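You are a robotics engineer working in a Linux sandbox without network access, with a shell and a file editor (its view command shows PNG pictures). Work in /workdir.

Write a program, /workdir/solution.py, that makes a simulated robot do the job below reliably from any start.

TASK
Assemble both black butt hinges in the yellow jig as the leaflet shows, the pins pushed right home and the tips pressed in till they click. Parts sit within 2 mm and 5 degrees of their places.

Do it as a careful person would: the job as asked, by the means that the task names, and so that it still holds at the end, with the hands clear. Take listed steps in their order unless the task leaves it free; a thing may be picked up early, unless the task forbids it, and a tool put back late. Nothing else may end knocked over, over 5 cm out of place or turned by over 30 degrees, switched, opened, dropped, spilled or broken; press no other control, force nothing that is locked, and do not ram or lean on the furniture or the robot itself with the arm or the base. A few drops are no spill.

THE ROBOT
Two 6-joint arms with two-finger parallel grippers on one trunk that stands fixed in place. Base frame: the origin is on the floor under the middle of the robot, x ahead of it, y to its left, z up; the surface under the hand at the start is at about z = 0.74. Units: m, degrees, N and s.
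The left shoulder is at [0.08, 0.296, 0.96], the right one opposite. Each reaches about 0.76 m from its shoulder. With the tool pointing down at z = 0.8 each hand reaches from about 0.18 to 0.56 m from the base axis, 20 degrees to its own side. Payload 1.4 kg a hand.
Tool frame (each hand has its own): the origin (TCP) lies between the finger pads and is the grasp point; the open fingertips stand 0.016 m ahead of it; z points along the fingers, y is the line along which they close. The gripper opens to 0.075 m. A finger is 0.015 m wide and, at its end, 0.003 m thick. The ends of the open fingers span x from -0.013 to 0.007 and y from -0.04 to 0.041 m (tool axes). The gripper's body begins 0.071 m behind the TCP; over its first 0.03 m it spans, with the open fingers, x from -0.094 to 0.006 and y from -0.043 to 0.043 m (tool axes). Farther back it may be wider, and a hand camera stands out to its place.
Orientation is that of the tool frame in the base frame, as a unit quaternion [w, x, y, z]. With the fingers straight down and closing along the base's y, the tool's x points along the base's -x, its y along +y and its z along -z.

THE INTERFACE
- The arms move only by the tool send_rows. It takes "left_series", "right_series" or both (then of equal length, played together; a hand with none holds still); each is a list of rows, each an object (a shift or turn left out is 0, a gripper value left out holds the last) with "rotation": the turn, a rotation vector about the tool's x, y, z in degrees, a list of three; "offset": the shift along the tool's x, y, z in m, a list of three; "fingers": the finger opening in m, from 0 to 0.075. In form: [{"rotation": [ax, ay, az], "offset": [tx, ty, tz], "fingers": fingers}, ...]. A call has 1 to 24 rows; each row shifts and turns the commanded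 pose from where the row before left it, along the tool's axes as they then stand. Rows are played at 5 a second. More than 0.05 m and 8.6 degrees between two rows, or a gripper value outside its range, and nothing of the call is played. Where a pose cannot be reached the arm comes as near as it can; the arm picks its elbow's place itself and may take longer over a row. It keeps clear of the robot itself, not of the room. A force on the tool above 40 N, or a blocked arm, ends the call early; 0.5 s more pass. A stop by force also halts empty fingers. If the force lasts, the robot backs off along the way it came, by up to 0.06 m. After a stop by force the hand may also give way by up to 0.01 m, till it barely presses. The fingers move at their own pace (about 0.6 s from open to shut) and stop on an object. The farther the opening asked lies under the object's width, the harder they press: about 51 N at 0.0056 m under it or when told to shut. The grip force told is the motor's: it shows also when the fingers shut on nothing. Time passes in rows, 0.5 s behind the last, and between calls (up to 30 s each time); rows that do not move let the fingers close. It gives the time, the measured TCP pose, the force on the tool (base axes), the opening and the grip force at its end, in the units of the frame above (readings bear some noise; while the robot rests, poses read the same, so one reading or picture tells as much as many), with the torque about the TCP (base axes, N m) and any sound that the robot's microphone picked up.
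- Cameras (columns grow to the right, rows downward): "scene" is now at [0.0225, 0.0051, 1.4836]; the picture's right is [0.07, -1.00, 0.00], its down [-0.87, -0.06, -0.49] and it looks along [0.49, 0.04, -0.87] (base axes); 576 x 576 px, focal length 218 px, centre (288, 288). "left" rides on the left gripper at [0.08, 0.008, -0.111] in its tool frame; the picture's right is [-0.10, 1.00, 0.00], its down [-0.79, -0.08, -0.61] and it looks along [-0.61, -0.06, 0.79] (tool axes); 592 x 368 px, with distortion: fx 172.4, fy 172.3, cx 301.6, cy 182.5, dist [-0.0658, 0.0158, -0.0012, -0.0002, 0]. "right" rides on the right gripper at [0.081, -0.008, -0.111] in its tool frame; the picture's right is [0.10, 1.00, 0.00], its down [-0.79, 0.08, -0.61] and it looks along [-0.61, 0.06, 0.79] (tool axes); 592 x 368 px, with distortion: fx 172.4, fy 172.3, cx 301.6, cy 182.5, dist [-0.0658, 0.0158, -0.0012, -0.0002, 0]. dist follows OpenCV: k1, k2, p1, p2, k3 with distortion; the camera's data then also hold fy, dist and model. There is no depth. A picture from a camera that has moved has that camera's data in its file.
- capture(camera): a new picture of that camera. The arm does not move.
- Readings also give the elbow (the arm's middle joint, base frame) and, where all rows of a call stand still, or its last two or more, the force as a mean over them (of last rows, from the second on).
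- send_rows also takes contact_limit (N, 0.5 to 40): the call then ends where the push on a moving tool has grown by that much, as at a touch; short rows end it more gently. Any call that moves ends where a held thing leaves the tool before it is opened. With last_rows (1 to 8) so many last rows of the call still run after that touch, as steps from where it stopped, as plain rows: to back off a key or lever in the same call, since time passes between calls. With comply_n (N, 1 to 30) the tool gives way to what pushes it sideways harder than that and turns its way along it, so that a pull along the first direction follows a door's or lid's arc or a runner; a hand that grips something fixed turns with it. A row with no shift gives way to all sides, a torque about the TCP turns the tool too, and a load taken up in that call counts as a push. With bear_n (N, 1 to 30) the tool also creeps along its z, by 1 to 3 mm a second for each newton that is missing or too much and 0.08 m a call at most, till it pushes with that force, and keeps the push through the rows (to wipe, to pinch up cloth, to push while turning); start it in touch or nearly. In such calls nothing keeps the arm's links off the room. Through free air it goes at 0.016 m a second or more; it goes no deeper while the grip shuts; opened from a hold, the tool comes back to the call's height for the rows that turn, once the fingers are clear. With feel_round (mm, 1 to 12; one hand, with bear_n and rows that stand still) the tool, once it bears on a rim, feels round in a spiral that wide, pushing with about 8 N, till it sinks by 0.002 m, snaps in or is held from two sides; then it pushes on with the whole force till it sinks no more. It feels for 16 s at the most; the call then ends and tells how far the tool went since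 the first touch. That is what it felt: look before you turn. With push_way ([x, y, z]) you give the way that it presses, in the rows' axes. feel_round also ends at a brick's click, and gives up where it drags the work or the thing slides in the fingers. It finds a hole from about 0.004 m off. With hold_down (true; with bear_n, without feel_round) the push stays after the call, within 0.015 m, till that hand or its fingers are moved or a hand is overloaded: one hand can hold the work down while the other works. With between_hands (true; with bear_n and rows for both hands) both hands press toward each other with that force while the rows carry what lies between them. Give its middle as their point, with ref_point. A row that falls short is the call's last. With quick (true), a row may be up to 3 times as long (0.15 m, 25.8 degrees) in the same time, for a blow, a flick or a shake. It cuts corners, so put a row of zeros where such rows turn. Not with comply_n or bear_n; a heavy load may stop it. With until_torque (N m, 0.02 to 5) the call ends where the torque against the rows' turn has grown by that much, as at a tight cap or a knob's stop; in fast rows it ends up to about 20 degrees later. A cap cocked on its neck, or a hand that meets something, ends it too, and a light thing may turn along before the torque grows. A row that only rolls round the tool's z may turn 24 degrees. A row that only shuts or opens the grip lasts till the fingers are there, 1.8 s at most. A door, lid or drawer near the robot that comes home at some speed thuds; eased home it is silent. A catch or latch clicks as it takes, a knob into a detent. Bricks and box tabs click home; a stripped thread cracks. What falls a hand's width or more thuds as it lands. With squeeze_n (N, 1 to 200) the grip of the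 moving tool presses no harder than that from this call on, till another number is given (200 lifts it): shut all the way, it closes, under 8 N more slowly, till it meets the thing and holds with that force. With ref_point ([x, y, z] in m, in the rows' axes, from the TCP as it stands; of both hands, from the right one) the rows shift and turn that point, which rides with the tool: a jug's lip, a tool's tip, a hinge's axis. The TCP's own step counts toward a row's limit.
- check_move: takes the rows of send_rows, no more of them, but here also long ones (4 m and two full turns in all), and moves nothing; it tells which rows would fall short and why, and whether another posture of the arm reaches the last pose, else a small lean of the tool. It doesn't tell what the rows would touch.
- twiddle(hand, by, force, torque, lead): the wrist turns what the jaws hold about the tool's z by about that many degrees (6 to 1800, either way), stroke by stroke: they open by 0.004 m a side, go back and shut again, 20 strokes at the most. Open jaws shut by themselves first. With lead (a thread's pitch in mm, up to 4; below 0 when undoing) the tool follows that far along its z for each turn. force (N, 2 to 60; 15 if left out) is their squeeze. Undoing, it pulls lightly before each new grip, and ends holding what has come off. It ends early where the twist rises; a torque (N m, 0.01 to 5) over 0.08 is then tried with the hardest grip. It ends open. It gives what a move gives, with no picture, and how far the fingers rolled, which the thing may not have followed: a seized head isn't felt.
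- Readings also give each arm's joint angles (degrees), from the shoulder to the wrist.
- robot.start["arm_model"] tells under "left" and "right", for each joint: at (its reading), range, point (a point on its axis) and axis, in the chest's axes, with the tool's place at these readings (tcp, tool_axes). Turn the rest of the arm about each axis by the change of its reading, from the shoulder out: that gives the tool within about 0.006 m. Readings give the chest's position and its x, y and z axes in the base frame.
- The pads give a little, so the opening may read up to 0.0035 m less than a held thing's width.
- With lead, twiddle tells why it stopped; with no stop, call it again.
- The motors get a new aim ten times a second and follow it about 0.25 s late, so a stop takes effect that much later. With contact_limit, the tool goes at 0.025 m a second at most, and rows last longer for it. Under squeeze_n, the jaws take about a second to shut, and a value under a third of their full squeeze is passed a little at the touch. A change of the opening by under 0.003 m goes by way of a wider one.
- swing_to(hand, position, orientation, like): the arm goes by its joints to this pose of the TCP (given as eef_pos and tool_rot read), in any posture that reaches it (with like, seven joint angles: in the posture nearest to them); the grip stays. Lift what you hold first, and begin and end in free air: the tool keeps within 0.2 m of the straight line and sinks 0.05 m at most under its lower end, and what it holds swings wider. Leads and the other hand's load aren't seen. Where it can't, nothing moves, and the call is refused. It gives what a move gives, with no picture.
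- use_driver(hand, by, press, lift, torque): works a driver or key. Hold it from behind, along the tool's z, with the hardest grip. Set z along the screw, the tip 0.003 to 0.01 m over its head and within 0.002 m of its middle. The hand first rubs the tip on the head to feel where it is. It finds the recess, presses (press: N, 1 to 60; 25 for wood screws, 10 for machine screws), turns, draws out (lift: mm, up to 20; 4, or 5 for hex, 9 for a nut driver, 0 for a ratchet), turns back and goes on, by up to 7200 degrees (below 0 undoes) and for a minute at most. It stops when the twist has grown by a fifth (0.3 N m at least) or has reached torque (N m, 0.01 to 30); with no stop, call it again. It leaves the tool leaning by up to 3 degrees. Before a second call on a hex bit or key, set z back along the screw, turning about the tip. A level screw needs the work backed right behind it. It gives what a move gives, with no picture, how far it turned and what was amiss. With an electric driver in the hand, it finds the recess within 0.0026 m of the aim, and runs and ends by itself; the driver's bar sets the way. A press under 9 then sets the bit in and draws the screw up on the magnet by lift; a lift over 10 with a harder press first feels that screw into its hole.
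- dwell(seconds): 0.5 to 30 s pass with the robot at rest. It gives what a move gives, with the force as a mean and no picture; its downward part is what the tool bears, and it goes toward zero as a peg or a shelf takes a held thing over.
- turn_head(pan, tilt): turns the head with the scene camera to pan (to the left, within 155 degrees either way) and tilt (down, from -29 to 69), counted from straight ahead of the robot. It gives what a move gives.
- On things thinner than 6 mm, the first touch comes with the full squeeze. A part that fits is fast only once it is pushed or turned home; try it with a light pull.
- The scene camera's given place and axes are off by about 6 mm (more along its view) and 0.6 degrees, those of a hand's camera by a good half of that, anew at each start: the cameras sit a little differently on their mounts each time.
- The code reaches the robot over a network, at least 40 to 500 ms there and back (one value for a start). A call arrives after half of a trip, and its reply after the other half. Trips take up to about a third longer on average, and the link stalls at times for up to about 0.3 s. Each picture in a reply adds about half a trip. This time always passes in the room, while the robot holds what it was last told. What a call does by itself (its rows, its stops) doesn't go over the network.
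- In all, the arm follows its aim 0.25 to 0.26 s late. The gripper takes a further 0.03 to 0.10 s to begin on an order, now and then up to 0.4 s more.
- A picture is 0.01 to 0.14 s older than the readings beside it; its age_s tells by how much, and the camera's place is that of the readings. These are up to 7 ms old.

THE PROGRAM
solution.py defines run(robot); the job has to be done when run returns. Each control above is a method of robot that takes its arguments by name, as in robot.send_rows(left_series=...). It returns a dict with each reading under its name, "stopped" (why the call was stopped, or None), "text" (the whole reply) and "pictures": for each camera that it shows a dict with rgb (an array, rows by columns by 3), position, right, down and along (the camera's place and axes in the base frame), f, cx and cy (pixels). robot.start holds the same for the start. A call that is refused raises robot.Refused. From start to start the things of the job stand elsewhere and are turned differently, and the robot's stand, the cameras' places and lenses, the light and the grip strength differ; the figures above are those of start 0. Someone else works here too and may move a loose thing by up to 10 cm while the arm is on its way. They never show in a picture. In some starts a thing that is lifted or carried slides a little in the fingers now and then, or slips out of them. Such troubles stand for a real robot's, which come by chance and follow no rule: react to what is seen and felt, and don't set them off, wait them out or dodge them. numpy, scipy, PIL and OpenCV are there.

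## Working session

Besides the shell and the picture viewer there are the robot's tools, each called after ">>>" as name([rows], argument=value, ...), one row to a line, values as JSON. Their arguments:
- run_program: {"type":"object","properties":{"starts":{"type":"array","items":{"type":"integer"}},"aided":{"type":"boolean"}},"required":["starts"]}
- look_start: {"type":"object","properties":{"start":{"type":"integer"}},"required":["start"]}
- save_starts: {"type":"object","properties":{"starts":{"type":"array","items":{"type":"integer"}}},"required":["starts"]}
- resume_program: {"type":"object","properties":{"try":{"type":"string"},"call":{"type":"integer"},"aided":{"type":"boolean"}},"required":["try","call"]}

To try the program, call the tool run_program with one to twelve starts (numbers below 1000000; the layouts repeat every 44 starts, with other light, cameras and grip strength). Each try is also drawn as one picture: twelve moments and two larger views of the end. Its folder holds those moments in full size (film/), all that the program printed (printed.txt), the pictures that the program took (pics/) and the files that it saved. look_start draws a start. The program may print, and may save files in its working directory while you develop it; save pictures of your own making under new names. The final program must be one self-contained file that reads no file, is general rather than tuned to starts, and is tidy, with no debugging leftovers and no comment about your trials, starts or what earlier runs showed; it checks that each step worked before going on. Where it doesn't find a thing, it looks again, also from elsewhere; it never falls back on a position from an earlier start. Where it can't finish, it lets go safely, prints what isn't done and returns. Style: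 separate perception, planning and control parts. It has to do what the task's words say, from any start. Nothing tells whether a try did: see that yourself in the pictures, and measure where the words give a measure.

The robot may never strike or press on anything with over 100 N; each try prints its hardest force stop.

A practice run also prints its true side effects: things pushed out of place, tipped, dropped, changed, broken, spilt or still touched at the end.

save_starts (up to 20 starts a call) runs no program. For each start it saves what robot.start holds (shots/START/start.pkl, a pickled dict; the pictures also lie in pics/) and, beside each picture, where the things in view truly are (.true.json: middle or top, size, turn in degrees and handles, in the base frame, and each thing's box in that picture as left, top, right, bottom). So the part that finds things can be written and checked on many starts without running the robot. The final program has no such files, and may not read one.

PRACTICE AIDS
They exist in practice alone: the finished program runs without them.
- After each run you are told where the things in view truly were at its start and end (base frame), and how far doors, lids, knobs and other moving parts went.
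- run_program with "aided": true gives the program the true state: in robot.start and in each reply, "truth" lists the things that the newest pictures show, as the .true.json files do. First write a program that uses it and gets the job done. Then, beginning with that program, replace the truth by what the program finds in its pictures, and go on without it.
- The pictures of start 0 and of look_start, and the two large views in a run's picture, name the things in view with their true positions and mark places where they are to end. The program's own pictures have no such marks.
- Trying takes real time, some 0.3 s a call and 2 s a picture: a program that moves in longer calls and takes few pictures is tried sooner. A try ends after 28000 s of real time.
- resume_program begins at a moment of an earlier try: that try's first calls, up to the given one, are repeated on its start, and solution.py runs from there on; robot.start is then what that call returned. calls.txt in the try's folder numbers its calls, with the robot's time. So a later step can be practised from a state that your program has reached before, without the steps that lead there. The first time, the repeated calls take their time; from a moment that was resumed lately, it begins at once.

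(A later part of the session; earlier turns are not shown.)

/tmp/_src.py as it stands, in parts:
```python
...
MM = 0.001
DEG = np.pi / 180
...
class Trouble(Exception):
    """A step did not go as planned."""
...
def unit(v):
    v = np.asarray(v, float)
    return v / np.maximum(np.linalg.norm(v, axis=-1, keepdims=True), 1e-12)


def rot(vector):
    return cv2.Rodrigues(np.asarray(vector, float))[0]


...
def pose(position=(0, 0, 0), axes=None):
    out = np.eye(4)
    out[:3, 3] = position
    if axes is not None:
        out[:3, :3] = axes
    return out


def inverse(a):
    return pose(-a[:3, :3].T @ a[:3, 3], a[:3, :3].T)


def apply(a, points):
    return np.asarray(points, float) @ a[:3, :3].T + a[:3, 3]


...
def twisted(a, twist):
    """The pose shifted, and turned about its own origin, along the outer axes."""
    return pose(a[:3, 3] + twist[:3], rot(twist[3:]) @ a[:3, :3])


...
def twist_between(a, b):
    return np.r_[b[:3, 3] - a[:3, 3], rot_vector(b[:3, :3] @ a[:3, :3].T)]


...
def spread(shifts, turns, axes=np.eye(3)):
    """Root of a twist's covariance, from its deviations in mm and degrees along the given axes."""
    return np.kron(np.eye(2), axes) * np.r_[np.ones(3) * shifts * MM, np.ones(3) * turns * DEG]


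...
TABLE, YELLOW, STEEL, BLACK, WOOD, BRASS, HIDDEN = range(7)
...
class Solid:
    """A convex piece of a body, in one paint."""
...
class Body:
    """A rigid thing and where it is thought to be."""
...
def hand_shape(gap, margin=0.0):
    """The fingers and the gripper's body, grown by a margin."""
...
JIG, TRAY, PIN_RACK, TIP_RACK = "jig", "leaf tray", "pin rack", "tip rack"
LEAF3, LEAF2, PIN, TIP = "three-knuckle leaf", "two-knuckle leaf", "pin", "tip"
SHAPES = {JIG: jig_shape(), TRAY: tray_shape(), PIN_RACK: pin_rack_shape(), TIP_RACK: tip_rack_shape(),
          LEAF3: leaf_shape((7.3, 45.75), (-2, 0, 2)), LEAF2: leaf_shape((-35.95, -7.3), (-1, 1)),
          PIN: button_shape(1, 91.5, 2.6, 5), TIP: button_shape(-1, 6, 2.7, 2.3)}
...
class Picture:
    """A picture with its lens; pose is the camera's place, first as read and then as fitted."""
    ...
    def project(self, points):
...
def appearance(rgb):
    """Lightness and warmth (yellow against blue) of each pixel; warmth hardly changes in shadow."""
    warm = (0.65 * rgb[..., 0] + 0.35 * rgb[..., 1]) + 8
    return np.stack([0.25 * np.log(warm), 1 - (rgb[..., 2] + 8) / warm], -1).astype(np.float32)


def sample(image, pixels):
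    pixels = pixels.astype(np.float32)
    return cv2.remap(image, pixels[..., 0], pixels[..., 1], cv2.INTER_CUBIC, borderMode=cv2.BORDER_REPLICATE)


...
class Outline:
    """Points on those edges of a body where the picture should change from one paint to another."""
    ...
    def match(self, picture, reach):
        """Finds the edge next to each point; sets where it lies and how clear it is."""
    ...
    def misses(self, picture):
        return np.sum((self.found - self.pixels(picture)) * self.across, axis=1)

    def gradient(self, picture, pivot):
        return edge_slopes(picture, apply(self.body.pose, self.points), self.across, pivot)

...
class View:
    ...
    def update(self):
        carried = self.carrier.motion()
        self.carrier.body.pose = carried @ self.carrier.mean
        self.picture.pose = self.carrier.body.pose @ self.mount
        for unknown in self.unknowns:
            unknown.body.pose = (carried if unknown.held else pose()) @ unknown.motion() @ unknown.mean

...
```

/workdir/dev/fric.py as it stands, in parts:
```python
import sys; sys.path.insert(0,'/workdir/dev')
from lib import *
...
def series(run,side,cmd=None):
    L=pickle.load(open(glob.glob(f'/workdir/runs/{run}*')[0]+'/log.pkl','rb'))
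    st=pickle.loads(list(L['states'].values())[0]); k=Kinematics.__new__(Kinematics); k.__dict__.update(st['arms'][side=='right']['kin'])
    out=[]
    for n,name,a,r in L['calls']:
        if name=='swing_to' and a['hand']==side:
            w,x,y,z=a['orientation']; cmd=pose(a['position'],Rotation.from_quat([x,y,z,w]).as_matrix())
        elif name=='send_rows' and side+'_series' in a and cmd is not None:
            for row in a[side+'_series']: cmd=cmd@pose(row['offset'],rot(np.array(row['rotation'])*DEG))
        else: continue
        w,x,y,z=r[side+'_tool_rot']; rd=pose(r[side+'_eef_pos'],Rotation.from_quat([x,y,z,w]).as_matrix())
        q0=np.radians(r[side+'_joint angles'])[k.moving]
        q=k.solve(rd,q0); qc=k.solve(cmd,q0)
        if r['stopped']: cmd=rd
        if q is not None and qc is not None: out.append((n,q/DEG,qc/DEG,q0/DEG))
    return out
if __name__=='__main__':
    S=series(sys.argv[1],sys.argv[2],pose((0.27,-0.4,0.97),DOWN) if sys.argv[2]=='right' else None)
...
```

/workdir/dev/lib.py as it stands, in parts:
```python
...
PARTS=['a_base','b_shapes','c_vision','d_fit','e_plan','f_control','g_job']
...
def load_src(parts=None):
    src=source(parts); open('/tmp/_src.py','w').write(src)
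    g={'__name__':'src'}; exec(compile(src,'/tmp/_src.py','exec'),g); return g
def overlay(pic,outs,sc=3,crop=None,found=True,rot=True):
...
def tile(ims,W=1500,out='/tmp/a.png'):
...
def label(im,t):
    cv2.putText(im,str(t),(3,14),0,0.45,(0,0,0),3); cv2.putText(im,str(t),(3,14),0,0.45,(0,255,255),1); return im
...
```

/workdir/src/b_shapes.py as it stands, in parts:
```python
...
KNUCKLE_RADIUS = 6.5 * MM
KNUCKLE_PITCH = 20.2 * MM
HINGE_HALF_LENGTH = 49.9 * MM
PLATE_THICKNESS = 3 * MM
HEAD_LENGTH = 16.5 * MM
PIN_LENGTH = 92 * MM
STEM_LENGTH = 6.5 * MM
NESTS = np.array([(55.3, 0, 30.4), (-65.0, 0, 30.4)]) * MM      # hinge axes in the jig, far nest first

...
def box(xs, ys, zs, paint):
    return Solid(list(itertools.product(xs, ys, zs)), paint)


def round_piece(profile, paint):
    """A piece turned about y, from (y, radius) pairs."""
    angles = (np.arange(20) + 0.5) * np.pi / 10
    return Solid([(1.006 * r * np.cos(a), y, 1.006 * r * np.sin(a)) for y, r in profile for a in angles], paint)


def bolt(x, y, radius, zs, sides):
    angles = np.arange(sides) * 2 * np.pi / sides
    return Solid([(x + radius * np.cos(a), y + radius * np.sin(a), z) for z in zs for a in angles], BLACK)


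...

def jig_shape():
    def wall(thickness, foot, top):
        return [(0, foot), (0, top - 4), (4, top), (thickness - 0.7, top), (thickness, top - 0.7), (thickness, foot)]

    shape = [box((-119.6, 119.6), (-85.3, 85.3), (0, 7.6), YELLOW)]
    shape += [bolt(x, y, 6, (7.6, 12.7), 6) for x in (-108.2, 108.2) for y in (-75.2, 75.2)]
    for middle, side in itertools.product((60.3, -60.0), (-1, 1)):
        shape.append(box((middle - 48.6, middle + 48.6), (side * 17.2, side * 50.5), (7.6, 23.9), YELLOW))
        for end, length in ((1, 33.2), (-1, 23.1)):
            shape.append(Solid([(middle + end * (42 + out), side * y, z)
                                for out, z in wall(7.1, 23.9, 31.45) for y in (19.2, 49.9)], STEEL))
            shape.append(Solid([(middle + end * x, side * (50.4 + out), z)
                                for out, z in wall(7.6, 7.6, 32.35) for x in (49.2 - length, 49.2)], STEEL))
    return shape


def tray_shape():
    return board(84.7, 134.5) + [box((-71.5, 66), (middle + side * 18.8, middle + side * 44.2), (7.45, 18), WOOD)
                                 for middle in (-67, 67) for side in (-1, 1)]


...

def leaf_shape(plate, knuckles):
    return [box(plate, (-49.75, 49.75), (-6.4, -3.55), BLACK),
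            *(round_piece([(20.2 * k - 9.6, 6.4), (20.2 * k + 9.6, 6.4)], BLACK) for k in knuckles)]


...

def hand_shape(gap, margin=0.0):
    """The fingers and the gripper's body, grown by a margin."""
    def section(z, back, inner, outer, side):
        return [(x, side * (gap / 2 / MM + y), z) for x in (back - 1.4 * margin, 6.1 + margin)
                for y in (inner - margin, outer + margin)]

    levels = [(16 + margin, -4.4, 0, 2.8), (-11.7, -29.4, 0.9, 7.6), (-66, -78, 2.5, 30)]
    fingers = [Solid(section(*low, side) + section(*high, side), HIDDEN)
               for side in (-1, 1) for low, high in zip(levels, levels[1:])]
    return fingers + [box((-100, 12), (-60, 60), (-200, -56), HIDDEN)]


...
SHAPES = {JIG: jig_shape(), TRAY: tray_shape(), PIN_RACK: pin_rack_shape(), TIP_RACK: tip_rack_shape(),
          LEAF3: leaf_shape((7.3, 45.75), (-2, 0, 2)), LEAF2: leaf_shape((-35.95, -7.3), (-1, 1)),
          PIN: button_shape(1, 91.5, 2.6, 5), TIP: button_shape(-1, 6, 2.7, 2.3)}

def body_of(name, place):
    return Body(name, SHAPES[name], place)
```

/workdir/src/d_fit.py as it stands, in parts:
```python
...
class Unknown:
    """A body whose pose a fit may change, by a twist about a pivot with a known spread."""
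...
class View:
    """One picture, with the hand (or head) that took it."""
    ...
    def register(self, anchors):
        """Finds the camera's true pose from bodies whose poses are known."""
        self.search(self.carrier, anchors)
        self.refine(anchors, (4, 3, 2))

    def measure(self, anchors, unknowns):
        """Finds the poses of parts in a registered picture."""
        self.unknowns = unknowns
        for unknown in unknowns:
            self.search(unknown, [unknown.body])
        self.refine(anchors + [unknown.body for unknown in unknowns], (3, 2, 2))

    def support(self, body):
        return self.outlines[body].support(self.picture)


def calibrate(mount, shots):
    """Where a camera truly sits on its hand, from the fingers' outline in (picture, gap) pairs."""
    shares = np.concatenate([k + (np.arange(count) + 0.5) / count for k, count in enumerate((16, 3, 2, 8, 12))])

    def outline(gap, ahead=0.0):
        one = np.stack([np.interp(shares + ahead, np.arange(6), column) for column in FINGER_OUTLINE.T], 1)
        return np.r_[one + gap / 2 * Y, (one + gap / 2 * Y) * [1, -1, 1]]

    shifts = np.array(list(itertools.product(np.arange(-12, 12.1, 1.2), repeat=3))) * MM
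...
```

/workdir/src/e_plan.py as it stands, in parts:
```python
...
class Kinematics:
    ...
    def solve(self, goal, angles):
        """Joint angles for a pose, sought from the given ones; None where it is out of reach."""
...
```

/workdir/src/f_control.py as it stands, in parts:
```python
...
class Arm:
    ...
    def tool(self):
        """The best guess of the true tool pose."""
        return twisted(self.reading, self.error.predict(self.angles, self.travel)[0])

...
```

View /tmp/a.png

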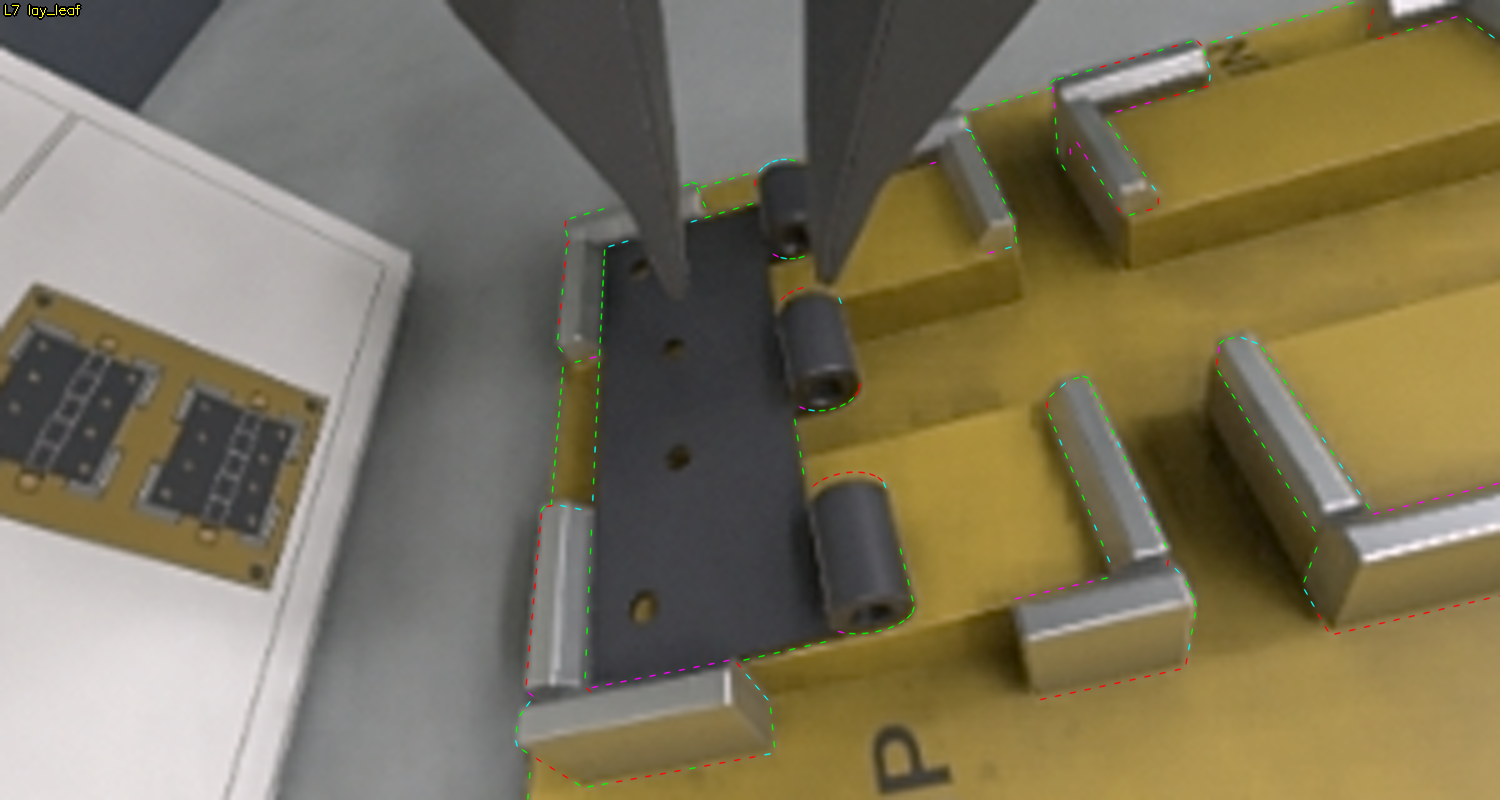

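```bash
cd /workdir; cat > dev/refit.py <<'E'
# joint fit of shape parameters over logged looks (dev only)
import sys; sys.path.insert(0,'/workdir/dev')
from lib import *
globals().update({k:v for k,v in load_src(PARTS[:4]).items() if k[:2]!='__'})
def B(xs,ys,zs): return np.array(list(itertools.product(xs,ys,zs)),float)
def RP(profile):
    a=(np.arange(20)+0.5)*np.pi/10
    return np.array([(1.006*r*np.cos(t),y,1.006*r*np.sin(t)) for y,r in profile for t in a])
def BO(x,y,r,zs,n,ph=0):
    a=np.arange(n)*2*np.pi/n+ph*DEG
    return np.array([(x+r*np.cos(t),y+r*np.sin(t),z) for z in zs for t in a])
def jig(p):
    def wall(th,foot,top,dz,dx): return [(0,foot),(0,top-dz),(dx,top),(th-0.5,top),(th,top-0.5),(th,foot)]
    out=[(B((-p['bx'],p['bx']),(-p['by'],p['by']),(0,p['bz'])),YELLOW)]
    out+=[(BO(x*p['boltx'],y*p['bolty'],p['boltr'],(p['bz'],p['boltz']),6,p['boltph']),BLACK) for x in (-1,1) for y in (-1,1)]
    for m,s in itertools.product((p['pitch']/2+p['off'],-p['pitch']/2+p['off']),(-1,1)):
        out.append((B((m-p['padx'],m+p['padx']),(s*p['ch'],s*p['pady']),(p['bz'],p['pz'])),YELLOW))
        for e,L in ((1,p['sfar']),(-1,p['snear'])):
            out.append((np.array([(m+e*(p['half']+o),s*y,z) for o,z in wall(p['eth'],p['pz'],p['etop'],p['edz'],p['edx']) for y in (p['e0'],p['e1'])]),STEEL))
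            out.append((np.array([(m+e*x,s*(p['side']+o),z) for o,z in wall(p['sth'],p['bz'],p['stop'],p['sdz'],p['sdx']) for x in (L,p['send'])]),STEEL))
    return out
def leaf(n):
    def f(p):
        r=p['kr']; x=(p['inner'],p['w3']) if n==3 else (-p['w2'],-p['inner'])
        return [(B(x,(-p['ll'],p['ll']),(-6.5,-6.5+p['pt'])),BLACK)]+[(RP([(p['kp']*k-p['kl'],r),(p['kp']*k+p['kl'],r)]),BLACK) for k in ((-2,0,2) if n==3 else (-1,1))]
    return f
def button(way):
    def f(p):
        L,r,t,e=(p['pl'],p['pr'],p['ptl'],p['per']) if way>0 else (p['sl'],p['sr'],p['stl'],p['ser'])
        return [(RP([(0,p['hr']),(-way*p['h1'],p['hr']),(-way*p['h2'],p['hr2']),(-way*p['h3'],p['hr3'])]),BRASS),(RP([(0,r),(way*(L-t),r),(way*L,e)]),BRASS)]
    return f
FN={JIG:jig,LEAF3:leaf(3),LEAF2:leaf(2),PIN:button(1),TIP:button(-1)}
P=dict(bx=119.6,by=85.3,bz=7.6,boltx=108.2,bolty=75.2,boltr=6,boltz=12.7,boltph=0,pitch=120,off=0.1,padx=48.6,ch=17.2,pady=50.5,pz=24,sfar=16,snear=26.1,half=42,eth=7.1,etop=31.45,edz=5,edx=4,e0=19.2,e1=49.9,side=50.4,sth=7.6,stop=32.35,sdz=5,sdx=4,send=49.2,
 kr=6.4,inner=7.3,w3=45.75,w2=35.95,ll=49.75,pt=2.9,kp=20.2,kl=9.6,pl=91.5,pr=2.6,ptl=5,per=1.3,sl=6,sr=2.7,stl=2.3,ser=1.3,hr=6.2,h1=13.1,h2=15.5,hr2=5.1,h3=16.6,hr3=2.0)
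class V: pass
def make_view(r,name,free):
    """free: function(name,pose,jig)->(pose,root or None) or None to leave the body as scenery"""
    v=V(); v.name=name; v.pic=Picture(r['shot']); v.tool=r['tool']; v.tool0=r['tool']; v.mount=r['mount']; v.gap=r['gap']; v.items=[]
    fitted=[n for n,_ in r['fitted']]; j=[p for n,p in r['scene0'] if n==JIG][0]; anchor=dict(r['scene'])[fitted[0]]
    for i,(n,p) in enumerate(r['scene']):
        held=r['held'] is not None and i==len(r['scene'])-1
        use=n==fitted[0] or (n in (LEAF3,LEAF2,PIN,TIP) and np.abs((inverse(anchor)@p)[:2,3]).max()<0.13) or held
        root=None
        if use and n in (LEAF3,LEAF2,PIN,TIP):
            own=inverse(j)@p
            if held: root=spread(1.5,1.5)
            elif fitted[0]==JIG:
                nest=np.array([55 if own[0,3]>0 else -65,0,30.5])*MM
                p=j@pose(nest+(own[1,3]*Y if n in (PIN,TIP) else 0)); root=spread(np.array([0.7,0.4 if n in (LEAF3,LEAF2) else 2,0.02]),np.array([0.01,0.01,0.3]))
            else: root=spread(np.array([1,1,0.02]),np.array([0.01,0.01,1]))
        v.items.append(dict(name=n,pose=p,pose0=p,use=use,root=root,steps=np.zeros(6)))
    return v
def fit(views,free,reaches=(3,2,2),sig={}):
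    p0=dict(P)
    for reach in reaches:
        shapes=dict(SHAPES); shapes.update({n:[Solid(c,pt) for c,pt in f(P)] for n,f in FN.items()})
        base={n:np.concatenate([c for c,_ in f(P)]) for n,f in FN.items()}
        D={n:np.stack([(np.concatenate([c for c,_ in f({**P,k:P[k]+0.01})])-base[n])/0.01*MM for k in free],-1) for n,f in FN.items()}
        E={n:np.concatenate([s.ends+o for s,o in zip(shapes[n],np.cumsum([0]+[len(s.corners) for s in shapes[n]]))]) for n in FN}
        N=len(free); H=np.diag([1/sig.get(k,2.)**2 for k in free]); b=H@np.array([p0[k]-P[k] for k in free]); keep=[]; res=[]
        for v in views:
            v.pic.pose=v.tool@v.mount; bodies=[Body(i['name'],shapes[i['name']],i['pose']) for i in v.items]
            scene=bodies+[Body('hand',hand_shape(v.gap,1.),v.tool)]; mov=[i for i in v.items if i['root'] is not None]; M=6+6*len(mov)
            h=np.zeros((N+M,N+M)); g=np.zeros(N+M); v.outs=[]
            for it,body in zip(v.items,bodies):
                if not it['use']: continue
                o=Outline(v.pic,body,scene,2.5)
                if not len(o.points): continue
                o.match(v.pic,reach); v.outs.append(o); r=o.misses(v.pic); G=o.gradient(v.pic,v.tool[:3,3]); J=np.zeros((len(r),N+M)); J[:,N:N+6]=-G
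                if it['root'] is not None: k=N+6+6*[id(m) for m in mov].index(id(it)); J[:,k:k+6]=o.gradient(v.pic,it['pose'][:3,3])@it['root']
                if body.name in FN:
                    e=E[body.name]; A,Bb=base[body.name][e[:,0]]*MM,base[body.name][e[:,1]]*MM; d=Bb-A
                    t=np.clip(((o.points[:,None]-A)*d).sum(-1)/(d*d).sum(-1),0,1); w=np.argmin(np.linalg.norm(A+t[...,None]*d-o.points[:,None],axis=-1),1); t=t[np.arange(len(w)),w][:,None,None]
                    J[:,:N]=np.einsum('ni,nik->nk',G[:,:3]@body.pose[:3,:3],D[body.name][e[w,0]]*(1-t)+D[body.name][e[w,1]]*t)
                s=0.25*reach; w=o.weight*o.clear/(s*s+r*r); h+=J.T@(J*w[:,None]); g+=J.T@(w*r); res.append(r[o.clear>0.5])
            Pc=np.diag(1/np.array([.004]*3+[1.5*DEG]*3)**2); h[N:N+6,N:N+6]+=Pc; g[N:N+6]+=Pc@twist_between(v.tool,v.tool0)
            for k,m in enumerate(mov): k=N+6+6*k; h[k:k+6,k:k+6]+=np.eye(6); g[k:k+6]-=m['steps']
            inv=np.linalg.inv(h[N:,N:]); H=H+h[:N,:N]-h[:N,N:]@inv@h[N:,:N]; b=b+g[:N]-h[:N,N:]@inv@g[N:]; keep.append((inv,h[N:,:N],g[N:],mov))
        d=np.linalg.solve(H,b); sd=np.sqrt(np.diag(np.linalg.inv(H)))
        for k,x in zip(free,d): P[k]+=x
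        for v,(inv,c,g,mov) in zip(views,keep):
            x=(inv@(g-c@d)).reshape(-1,6); v.tool=twisted(v.tool,x[0])
            for m,s in zip(mov,x[1:]): m['steps']=m['steps']+s; m['pose']=twisted(m['pose0'],m['root']@m['steps'])
        res=np.concatenate(res); print('n',len(res),'med|r|',np.median(abs(res)).round(3),'>1px',(abs(res)>1).mean().round(3))
    print(' '.join(f'{k}={P[k]:.2f}({s:.2f})' for k,s in zip(free,sd)))
def load(spec):
    views=[]
    for run,idx in spec:
        L=pickle.load(open(glob.glob(f'/workdir/runs/{run}*')[0]+'/log.pkl','rb'))['looks']
        views+=[make_view(L[i],f'{run}:{i}',None) for i in (idx or range(len(L))) if 'tool' in L[i]]
    return views
if __name__=='__main__':
    views=load([('010',[1,2,3,4,5,7,8,9,10,11,12,14]),('014',[0,1,2,3,4,6,13,14,17,18,19,21]),('016',[4,6,9,10,14,16,18,19,26,27,32]),('015',[9,10])])
    free=[k for k in P if k not in ('pitch','pz','ptl','per','stl','ser')]
    fit(views,free,(3,3,3,2,2,2,2),dict(boltph=10))
    pickle.dump(P,open('/tmp/P.pkl','wb'))
    for v in views: print(v.name,(twist_between(v.tool0,v.tool)*U).round(1),end=' | ')
    tile([label(overlay(v.pic,v.outs,4.5,c),v.name) for v in views for n,c in (('010:7',(150,60,480,220)),('014:14',(200,20,530,180))) if v.name==n])
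E
time python3 dev/refit.py
```

```text
n 16426 med|r| 0.174 >1px 0.109
n 16229 med|r| 0.143 >1px 0.072
n 15973 med|r| 0.139 >1px 0.062
n 15509 med|r| 0.135 >1px 0.048
n 15381 med|r| 0.123 >1px 0.043
n 15541 med|r| 0.123 >1px 0.048
n 15354 med|r| 0.12 >1px 0.041
bx=119.17(0.06) by=85.26(0.04) bz=7.30(0.05) boltx=108.31(0.07) bolty=74.63(0.06) boltr=6.21(0.04) boltz=12.04(0.10) boltph=-0.35(0.83) off=-0.03(0.05) padx=48.58(0.18) ch=17.43(0.16) pady=50.51(0.32) sfar=15.96(0.06) snear=25.95(0.06) half=41.65(0.05) eth=7.54(0.05) etop=30.92(0.08) edz=5.92(0.31) edx=2.50(0.08) e0=19.01(0.05) e1=49.75(0.26) side=50.22(0.09) sth=7.69(0.09) stop=32.19(0.06) sdz=7.59(0.23) sdx=4.61(0.13) send=49.02(0.03) kr=6.22(0.04) inner=7.74(0.05) w3=46.29(0.07) w2=35.64(0.07) ll=49.87(0.05) pt=2.93(0.08) kp=20.25(0.03) kl=9.36(0.04) pl=91.28(1.20) pr=2.86(0.07) sl=6.00(2.00) sr=2.70(2.00) hr=6.46(0.05) h1=12.31(0.34) h2=14.97(0.29) hr2=5.21(0.20) h3=16.08(0.32) hr3=2.69(1.04)
010:1 [-0.6  0.   0.2 -0.  -0.3  0. ] | 010:2 [-0.3 -0.   0.1  0.  -0.2 -0. ] | 010:3 [-0.6  0.   0.3 -0.1 -0.4  0.1] | 010:4 [-0.3  0.1 -0.4 -0.2 -0.1  0. ] | 010:5 [-0.3  0.1 -0.5 -0.3 -0.1  0. ] | 010:7 [-0.3  0.2 -0.6 -0.3 -0.1  0. ] | 010:8 [-0.7 -0.1 -0.3  0.  -0.4  0. ] | 010:9 [-0.9  0.  -0.6 -0.  -0.6  0. ] | 010:10 [-0.6  0.1 -0.3 -0.  -0.3 -0. ] | 010:11 [-0.4  0.1 -0.6 -0.3 -0.1  0. ] | 010:12 [-0.4  0.  -0.6 -0.3 -0.1  0. ] | 010:14 [-0.4  0.1 -0.6 -0.3 -0.1  0. ] | 014:0 [ 0.4 -0.8 -0.2  0.3  0.1  0.1] | 014:1 [ 0.  -0.2  0.3 -0.  -0.1 -0.1] | 014:2 [-0.  -0.   0.  -0.1 -0.  -0.1] | 014:3 [-0.2 -0.1  0.2 -0.  -0.2 -0.1] | 014:4 [-0.5  0.7 -0.9  0.2 -0.  -0. ] | 014:6 [-0.4  0.7 -0.5  0.1  0.  -0. ] | 014:13 [-0.4  0.1 -0.5  0.3 -0.1 -0.1] | 014:14 [-0.2 -0.2 -0.6  0.1 -0.1 -0.1] | 014:17 [-0.1  0.   0.  -0.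  -0.2  0. ] | 014:18 [-0.4  0.1  0.  -0.1 -0.3  0. ] | 014:19 [-0.3 -0.4 -0.6 -0.1  0.  -0. ] | 014:21 [-0.2 -0.4 -0.4 -0.2  0.  -0. ] | 016:4 [-0.6  0.7 -0.8  0.2 -0.1 -0.1] | 016:6 [-0.5  0.3 -0.6  0.2 -0.  -0.1] | 016:9 [-0.5  0.1 -0.2 -0.1 -0.1 -0.1] | 016:10 [-0.4  0.5 -0.5 -0.1 -0.  -0. ] | 016:14 [-0.6  0.1 -0.2 -0.1 -0.2 -0.1] | 016:16 [-0.4 -0.1  0.   0.1 -0.4  0. ] | 016:18 [-0.1  0.   0.  -0.  -0.1  0. ] | 016:19 [-0.4 -0.3 -0.5 -0.1 -0.   0. ] | 016:26 [-0.4 -0.1 -0.2  0.1 -0.   0. ] | 016:27 [-0.1 -0.5 -0.6 -0.   0.1 -0.1] | 016:32 [-0.4 -0.1 -0.2  0.1 -0.1  0.1] | 015:9 [-0.6  0.2 -0.2 -0.1 -0.2 -0.1] | 015:10 [-0.4  0.5 -0.5  0.  -0.  -0. ] | 
real	0m11.689s
user	0m22.108s
sys	0m0.299s
```

View /tmp/a.png

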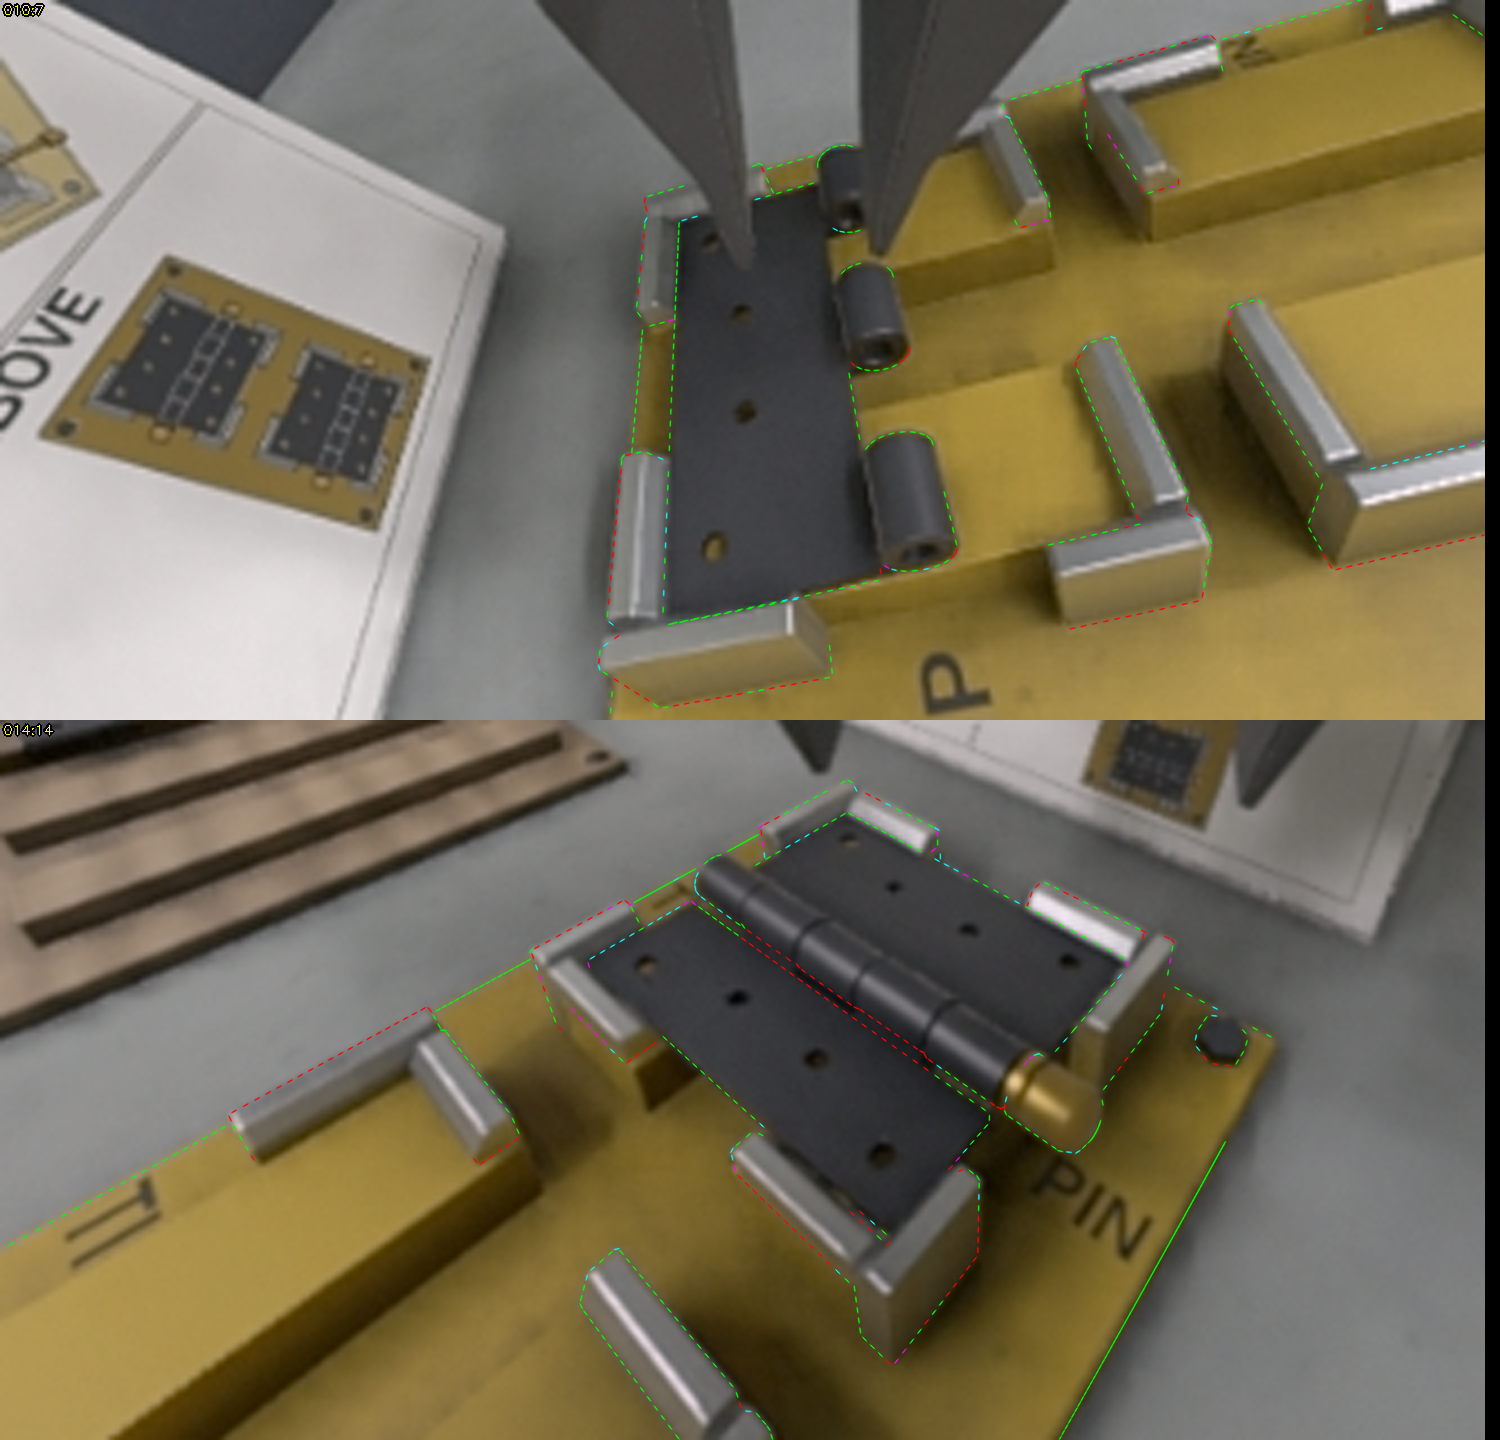

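```bash
cd /workdir; python3 - <<'E'
s=open('src/b_shapes.py').read()
a=s.index('def jig_shape'); b=s.index('def tray_shape')
s=s[:a]+'''def jig_shape():
    def wall(foot, top, flare):
        return [(0, foot), (0, 24.8), (flare, top), (7.1, top), (7.6, top - 0.5), (7.6, foot)]

    shape = [box((-119.2, 119.2), (-85.2, 85.2), (0, 7.3), YELLOW)]
    shape += [bolt(x, y, 6.2, (7.3, 12), 6) for x in (-108.3, 108.3) for y in (-74.7, 74.7)]
    for middle, side in itertools.product((60, -60), (-1, 1)):
        shape.append(box((middle - 48.6, middle + 48.6), (side * 17.4, side * 50.4), (7.3, 24), YELLOW))
        for end, inner in ((1, 16), (-1, 26)):
            shape.append(Solid([(middle + end * (41.65 + out), side * y, z)
                                for out, z in wall(24, 30.9, 2.6) for y in (19, 49.8)], STEEL))
            shape.append(Solid([(middle + end * x, side * (50.25 + out), z)
                                for out, z in wall(7.3, 32.2, 4.6) for x in (inner, 49)], STEEL))
    return shape


'''+s[b:]
a=s.index('def leaf_shape'); b=s.index('def hand_shape')
s=s[:a]+'''def leaf_shape(width, knuckles):
    """The plate, which runs to x = width, then the knuckles, then the webs that join them."""
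    inner, spans = np.copysign(7.6, width), [(20.25 * k - 9.4, 20.25 * k + 9.4) for k in knuckles]
    return [box((inner, width), (-49.85, 49.85), (-6.5, -3.55), BLACK),
            *(round_piece([(y, 6.3) for y in span], BLACK) for span in spans),
            *(box((0, inner), span, (-6.5, -3.55), BLACK) for span in spans)]


def button_shape(way, length, taper):
    """A pin or a tip: its origin is at the shoulder, and its shank runs the given way along y."""
    return [round_piece([(0, 6.4), (-way * 12.4, 6.4), (-way * 15, 5.2), (-way * 16.2, 2.6)], BRASS),
            round_piece([(0, 2.8), (way * (length - taper), 2.8), (way * length, 1.3)], BRASS)]


'''+s[b:]
s=s.replace("leaf_shape((7.3, 45.75), (-2, 0, 2)), LEAF2: leaf_shape((-35.95, -7.3), (-1, 1))","leaf_shape(46.1, (-2, 0, 2)), LEAF2: leaf_shape(-35.8, (-1, 1))")
s=s.replace("button_shape(1, 91.5, 2.6, 5), TIP: button_shape(-1, 6, 2.7, 2.3)","button_shape(1, 91.7, 5), TIP: button_shape(-1, 6, 2.3)")
s=s.replace("[(55.3, 0, 30.4), (-65.0, 0, 30.4)]","[(55, 0, 30.5), (-65, 0, 30.5)]").replace("KNUCKLE_PITCH = 20.2 * MM","KNUCKLE_PITCH = 20.25 * MM").replace("HINGE_HALF_LENGTH = 49.9 * MM","HINGE_HALF_LENGTH = 50 * MM")
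s=s.replace("HEAD_LENGTH = 16.5 * MM\n","HEAD_LENGTH = 16.5 * MM\nGROOVE_DISTANCE = 4 * MM        # from a head's shoulder to the groove around it\n")
open('src/b_shapes.py','w').write(s)

s=open('src/d_fit.py').read()
s=s.replace('''def calibrate(mount, shots):''','''def head_gap(picture, seat, outward):
    """How far a pin's or tip's head stands out from its seat, told by the groove around it."""
    toward = unit(np.cross(np.cross(outward, picture.pose[:3, 3] - seat), outward))
    ring = np.array([rot(angle * outward) @ toward for angle in np.linspace(-35, 35, 11) * DEG]) * KNUCKLE_RADIUS
    along = np.arange(-1, 32, 0.25) * MM
    light, warmth = sample(appearance(picture.rgb),
                           picture.project(seat + along[:, None, None] * outward + ring)).mean(axis=1).T
    dip = np.minimum(light[:-12], light[12:]) - light[6:-6]
    dip[np.minimum(warmth[:-12], warmth[12:]) < 0.3] = 0
    if dip.max() < 0.01:
        raise Trouble("the head is not to be seen at the hinge's end")
    return along[6 + np.argmax(dip)] - GROOVE_DISTANCE


def calibrate(mount, shots):''')
open('src/d_fit.py','w').write(s)
E
cat > dev/t_gap.py <<'E'
import sys; sys.path.insert(0,'/workdir/dev')
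from lib import *
globals().update({k:v for k,v in load_src(PARTS[:4]).items() if k[:2]!='__'})
for run,i,side in (('016',9,-1),('016',14,-1),('016',26,1),('016',32,1),('014',13,-1),('014',14,-1),('015',9,-1)):
    r=pickle.load(open(glob.glob(f'/workdir/runs/{run}*')[0]+'/log.pkl','rb'))['looks'][i]
    p=Picture(r['shot']); scene=[body_of(*b) for b in r['scene']]; jig=[b for b in scene if b.name==JIG][0]
    v=View(p,Unknown(Body('hand',hand_shape(r['gap'],1.),r['tool']),spread(1,.5)),r['mount'],scene); v.register([jig])
    print(run,i,round(v.support(jig),2),head_gap(p,apply(jig.pose,NESTS[0]+side*HINGE_HALF_LENGTH*Y),side*jig.pose[:3,1])*1000)
for i,k in ((7,0),(14,1)):
    r=pickle.load(open('/workdir/runs/010_start0/log.pkl','rb'))['looks'][i]
    p=Picture(r['shot']); scene=[body_of(*b) for b in r['scene']]; jig=[b for b in scene if b.name==JIG][0]; part=scene[-1]; part.pose=jig.pose@pose(NESTS[0])
    v=View(p,Unknown(Body('hand',hand_shape(r['gap'],1.),r['tool']),spread(1,.5)),r['mount'],scene); v.register([jig]); v.measure([jig],[Unknown(part,spread(np.array([2,1,1]),np.array([1,3,1])))])
    print(part.name,v.support(part),twist_between(jig.pose@pose(NESTS[0]),part.pose)*U)
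E
python3 dev/t_gap.py
```

```text
016 9 0.86 6.500000000000001
016 14 0.86 -0.5
016 26 0.84 0.0
016 32 0.87 -1.2500000000000002
014 13 0.59 1.7499999999999998
014 14 0.65 1.0
015 9 0.86 4.25
three-knuckle leaf 0.9737571277757716 [-0.49935035 -0.79950518 -0.67231619  0.0411141  -0.86490606  0.21829597]
two-knuckle leaf 0.9576404889289132 [-0.09442089 -0.15198919 -0.20024191  0.38371554  0.22225808  0.33165004]
```

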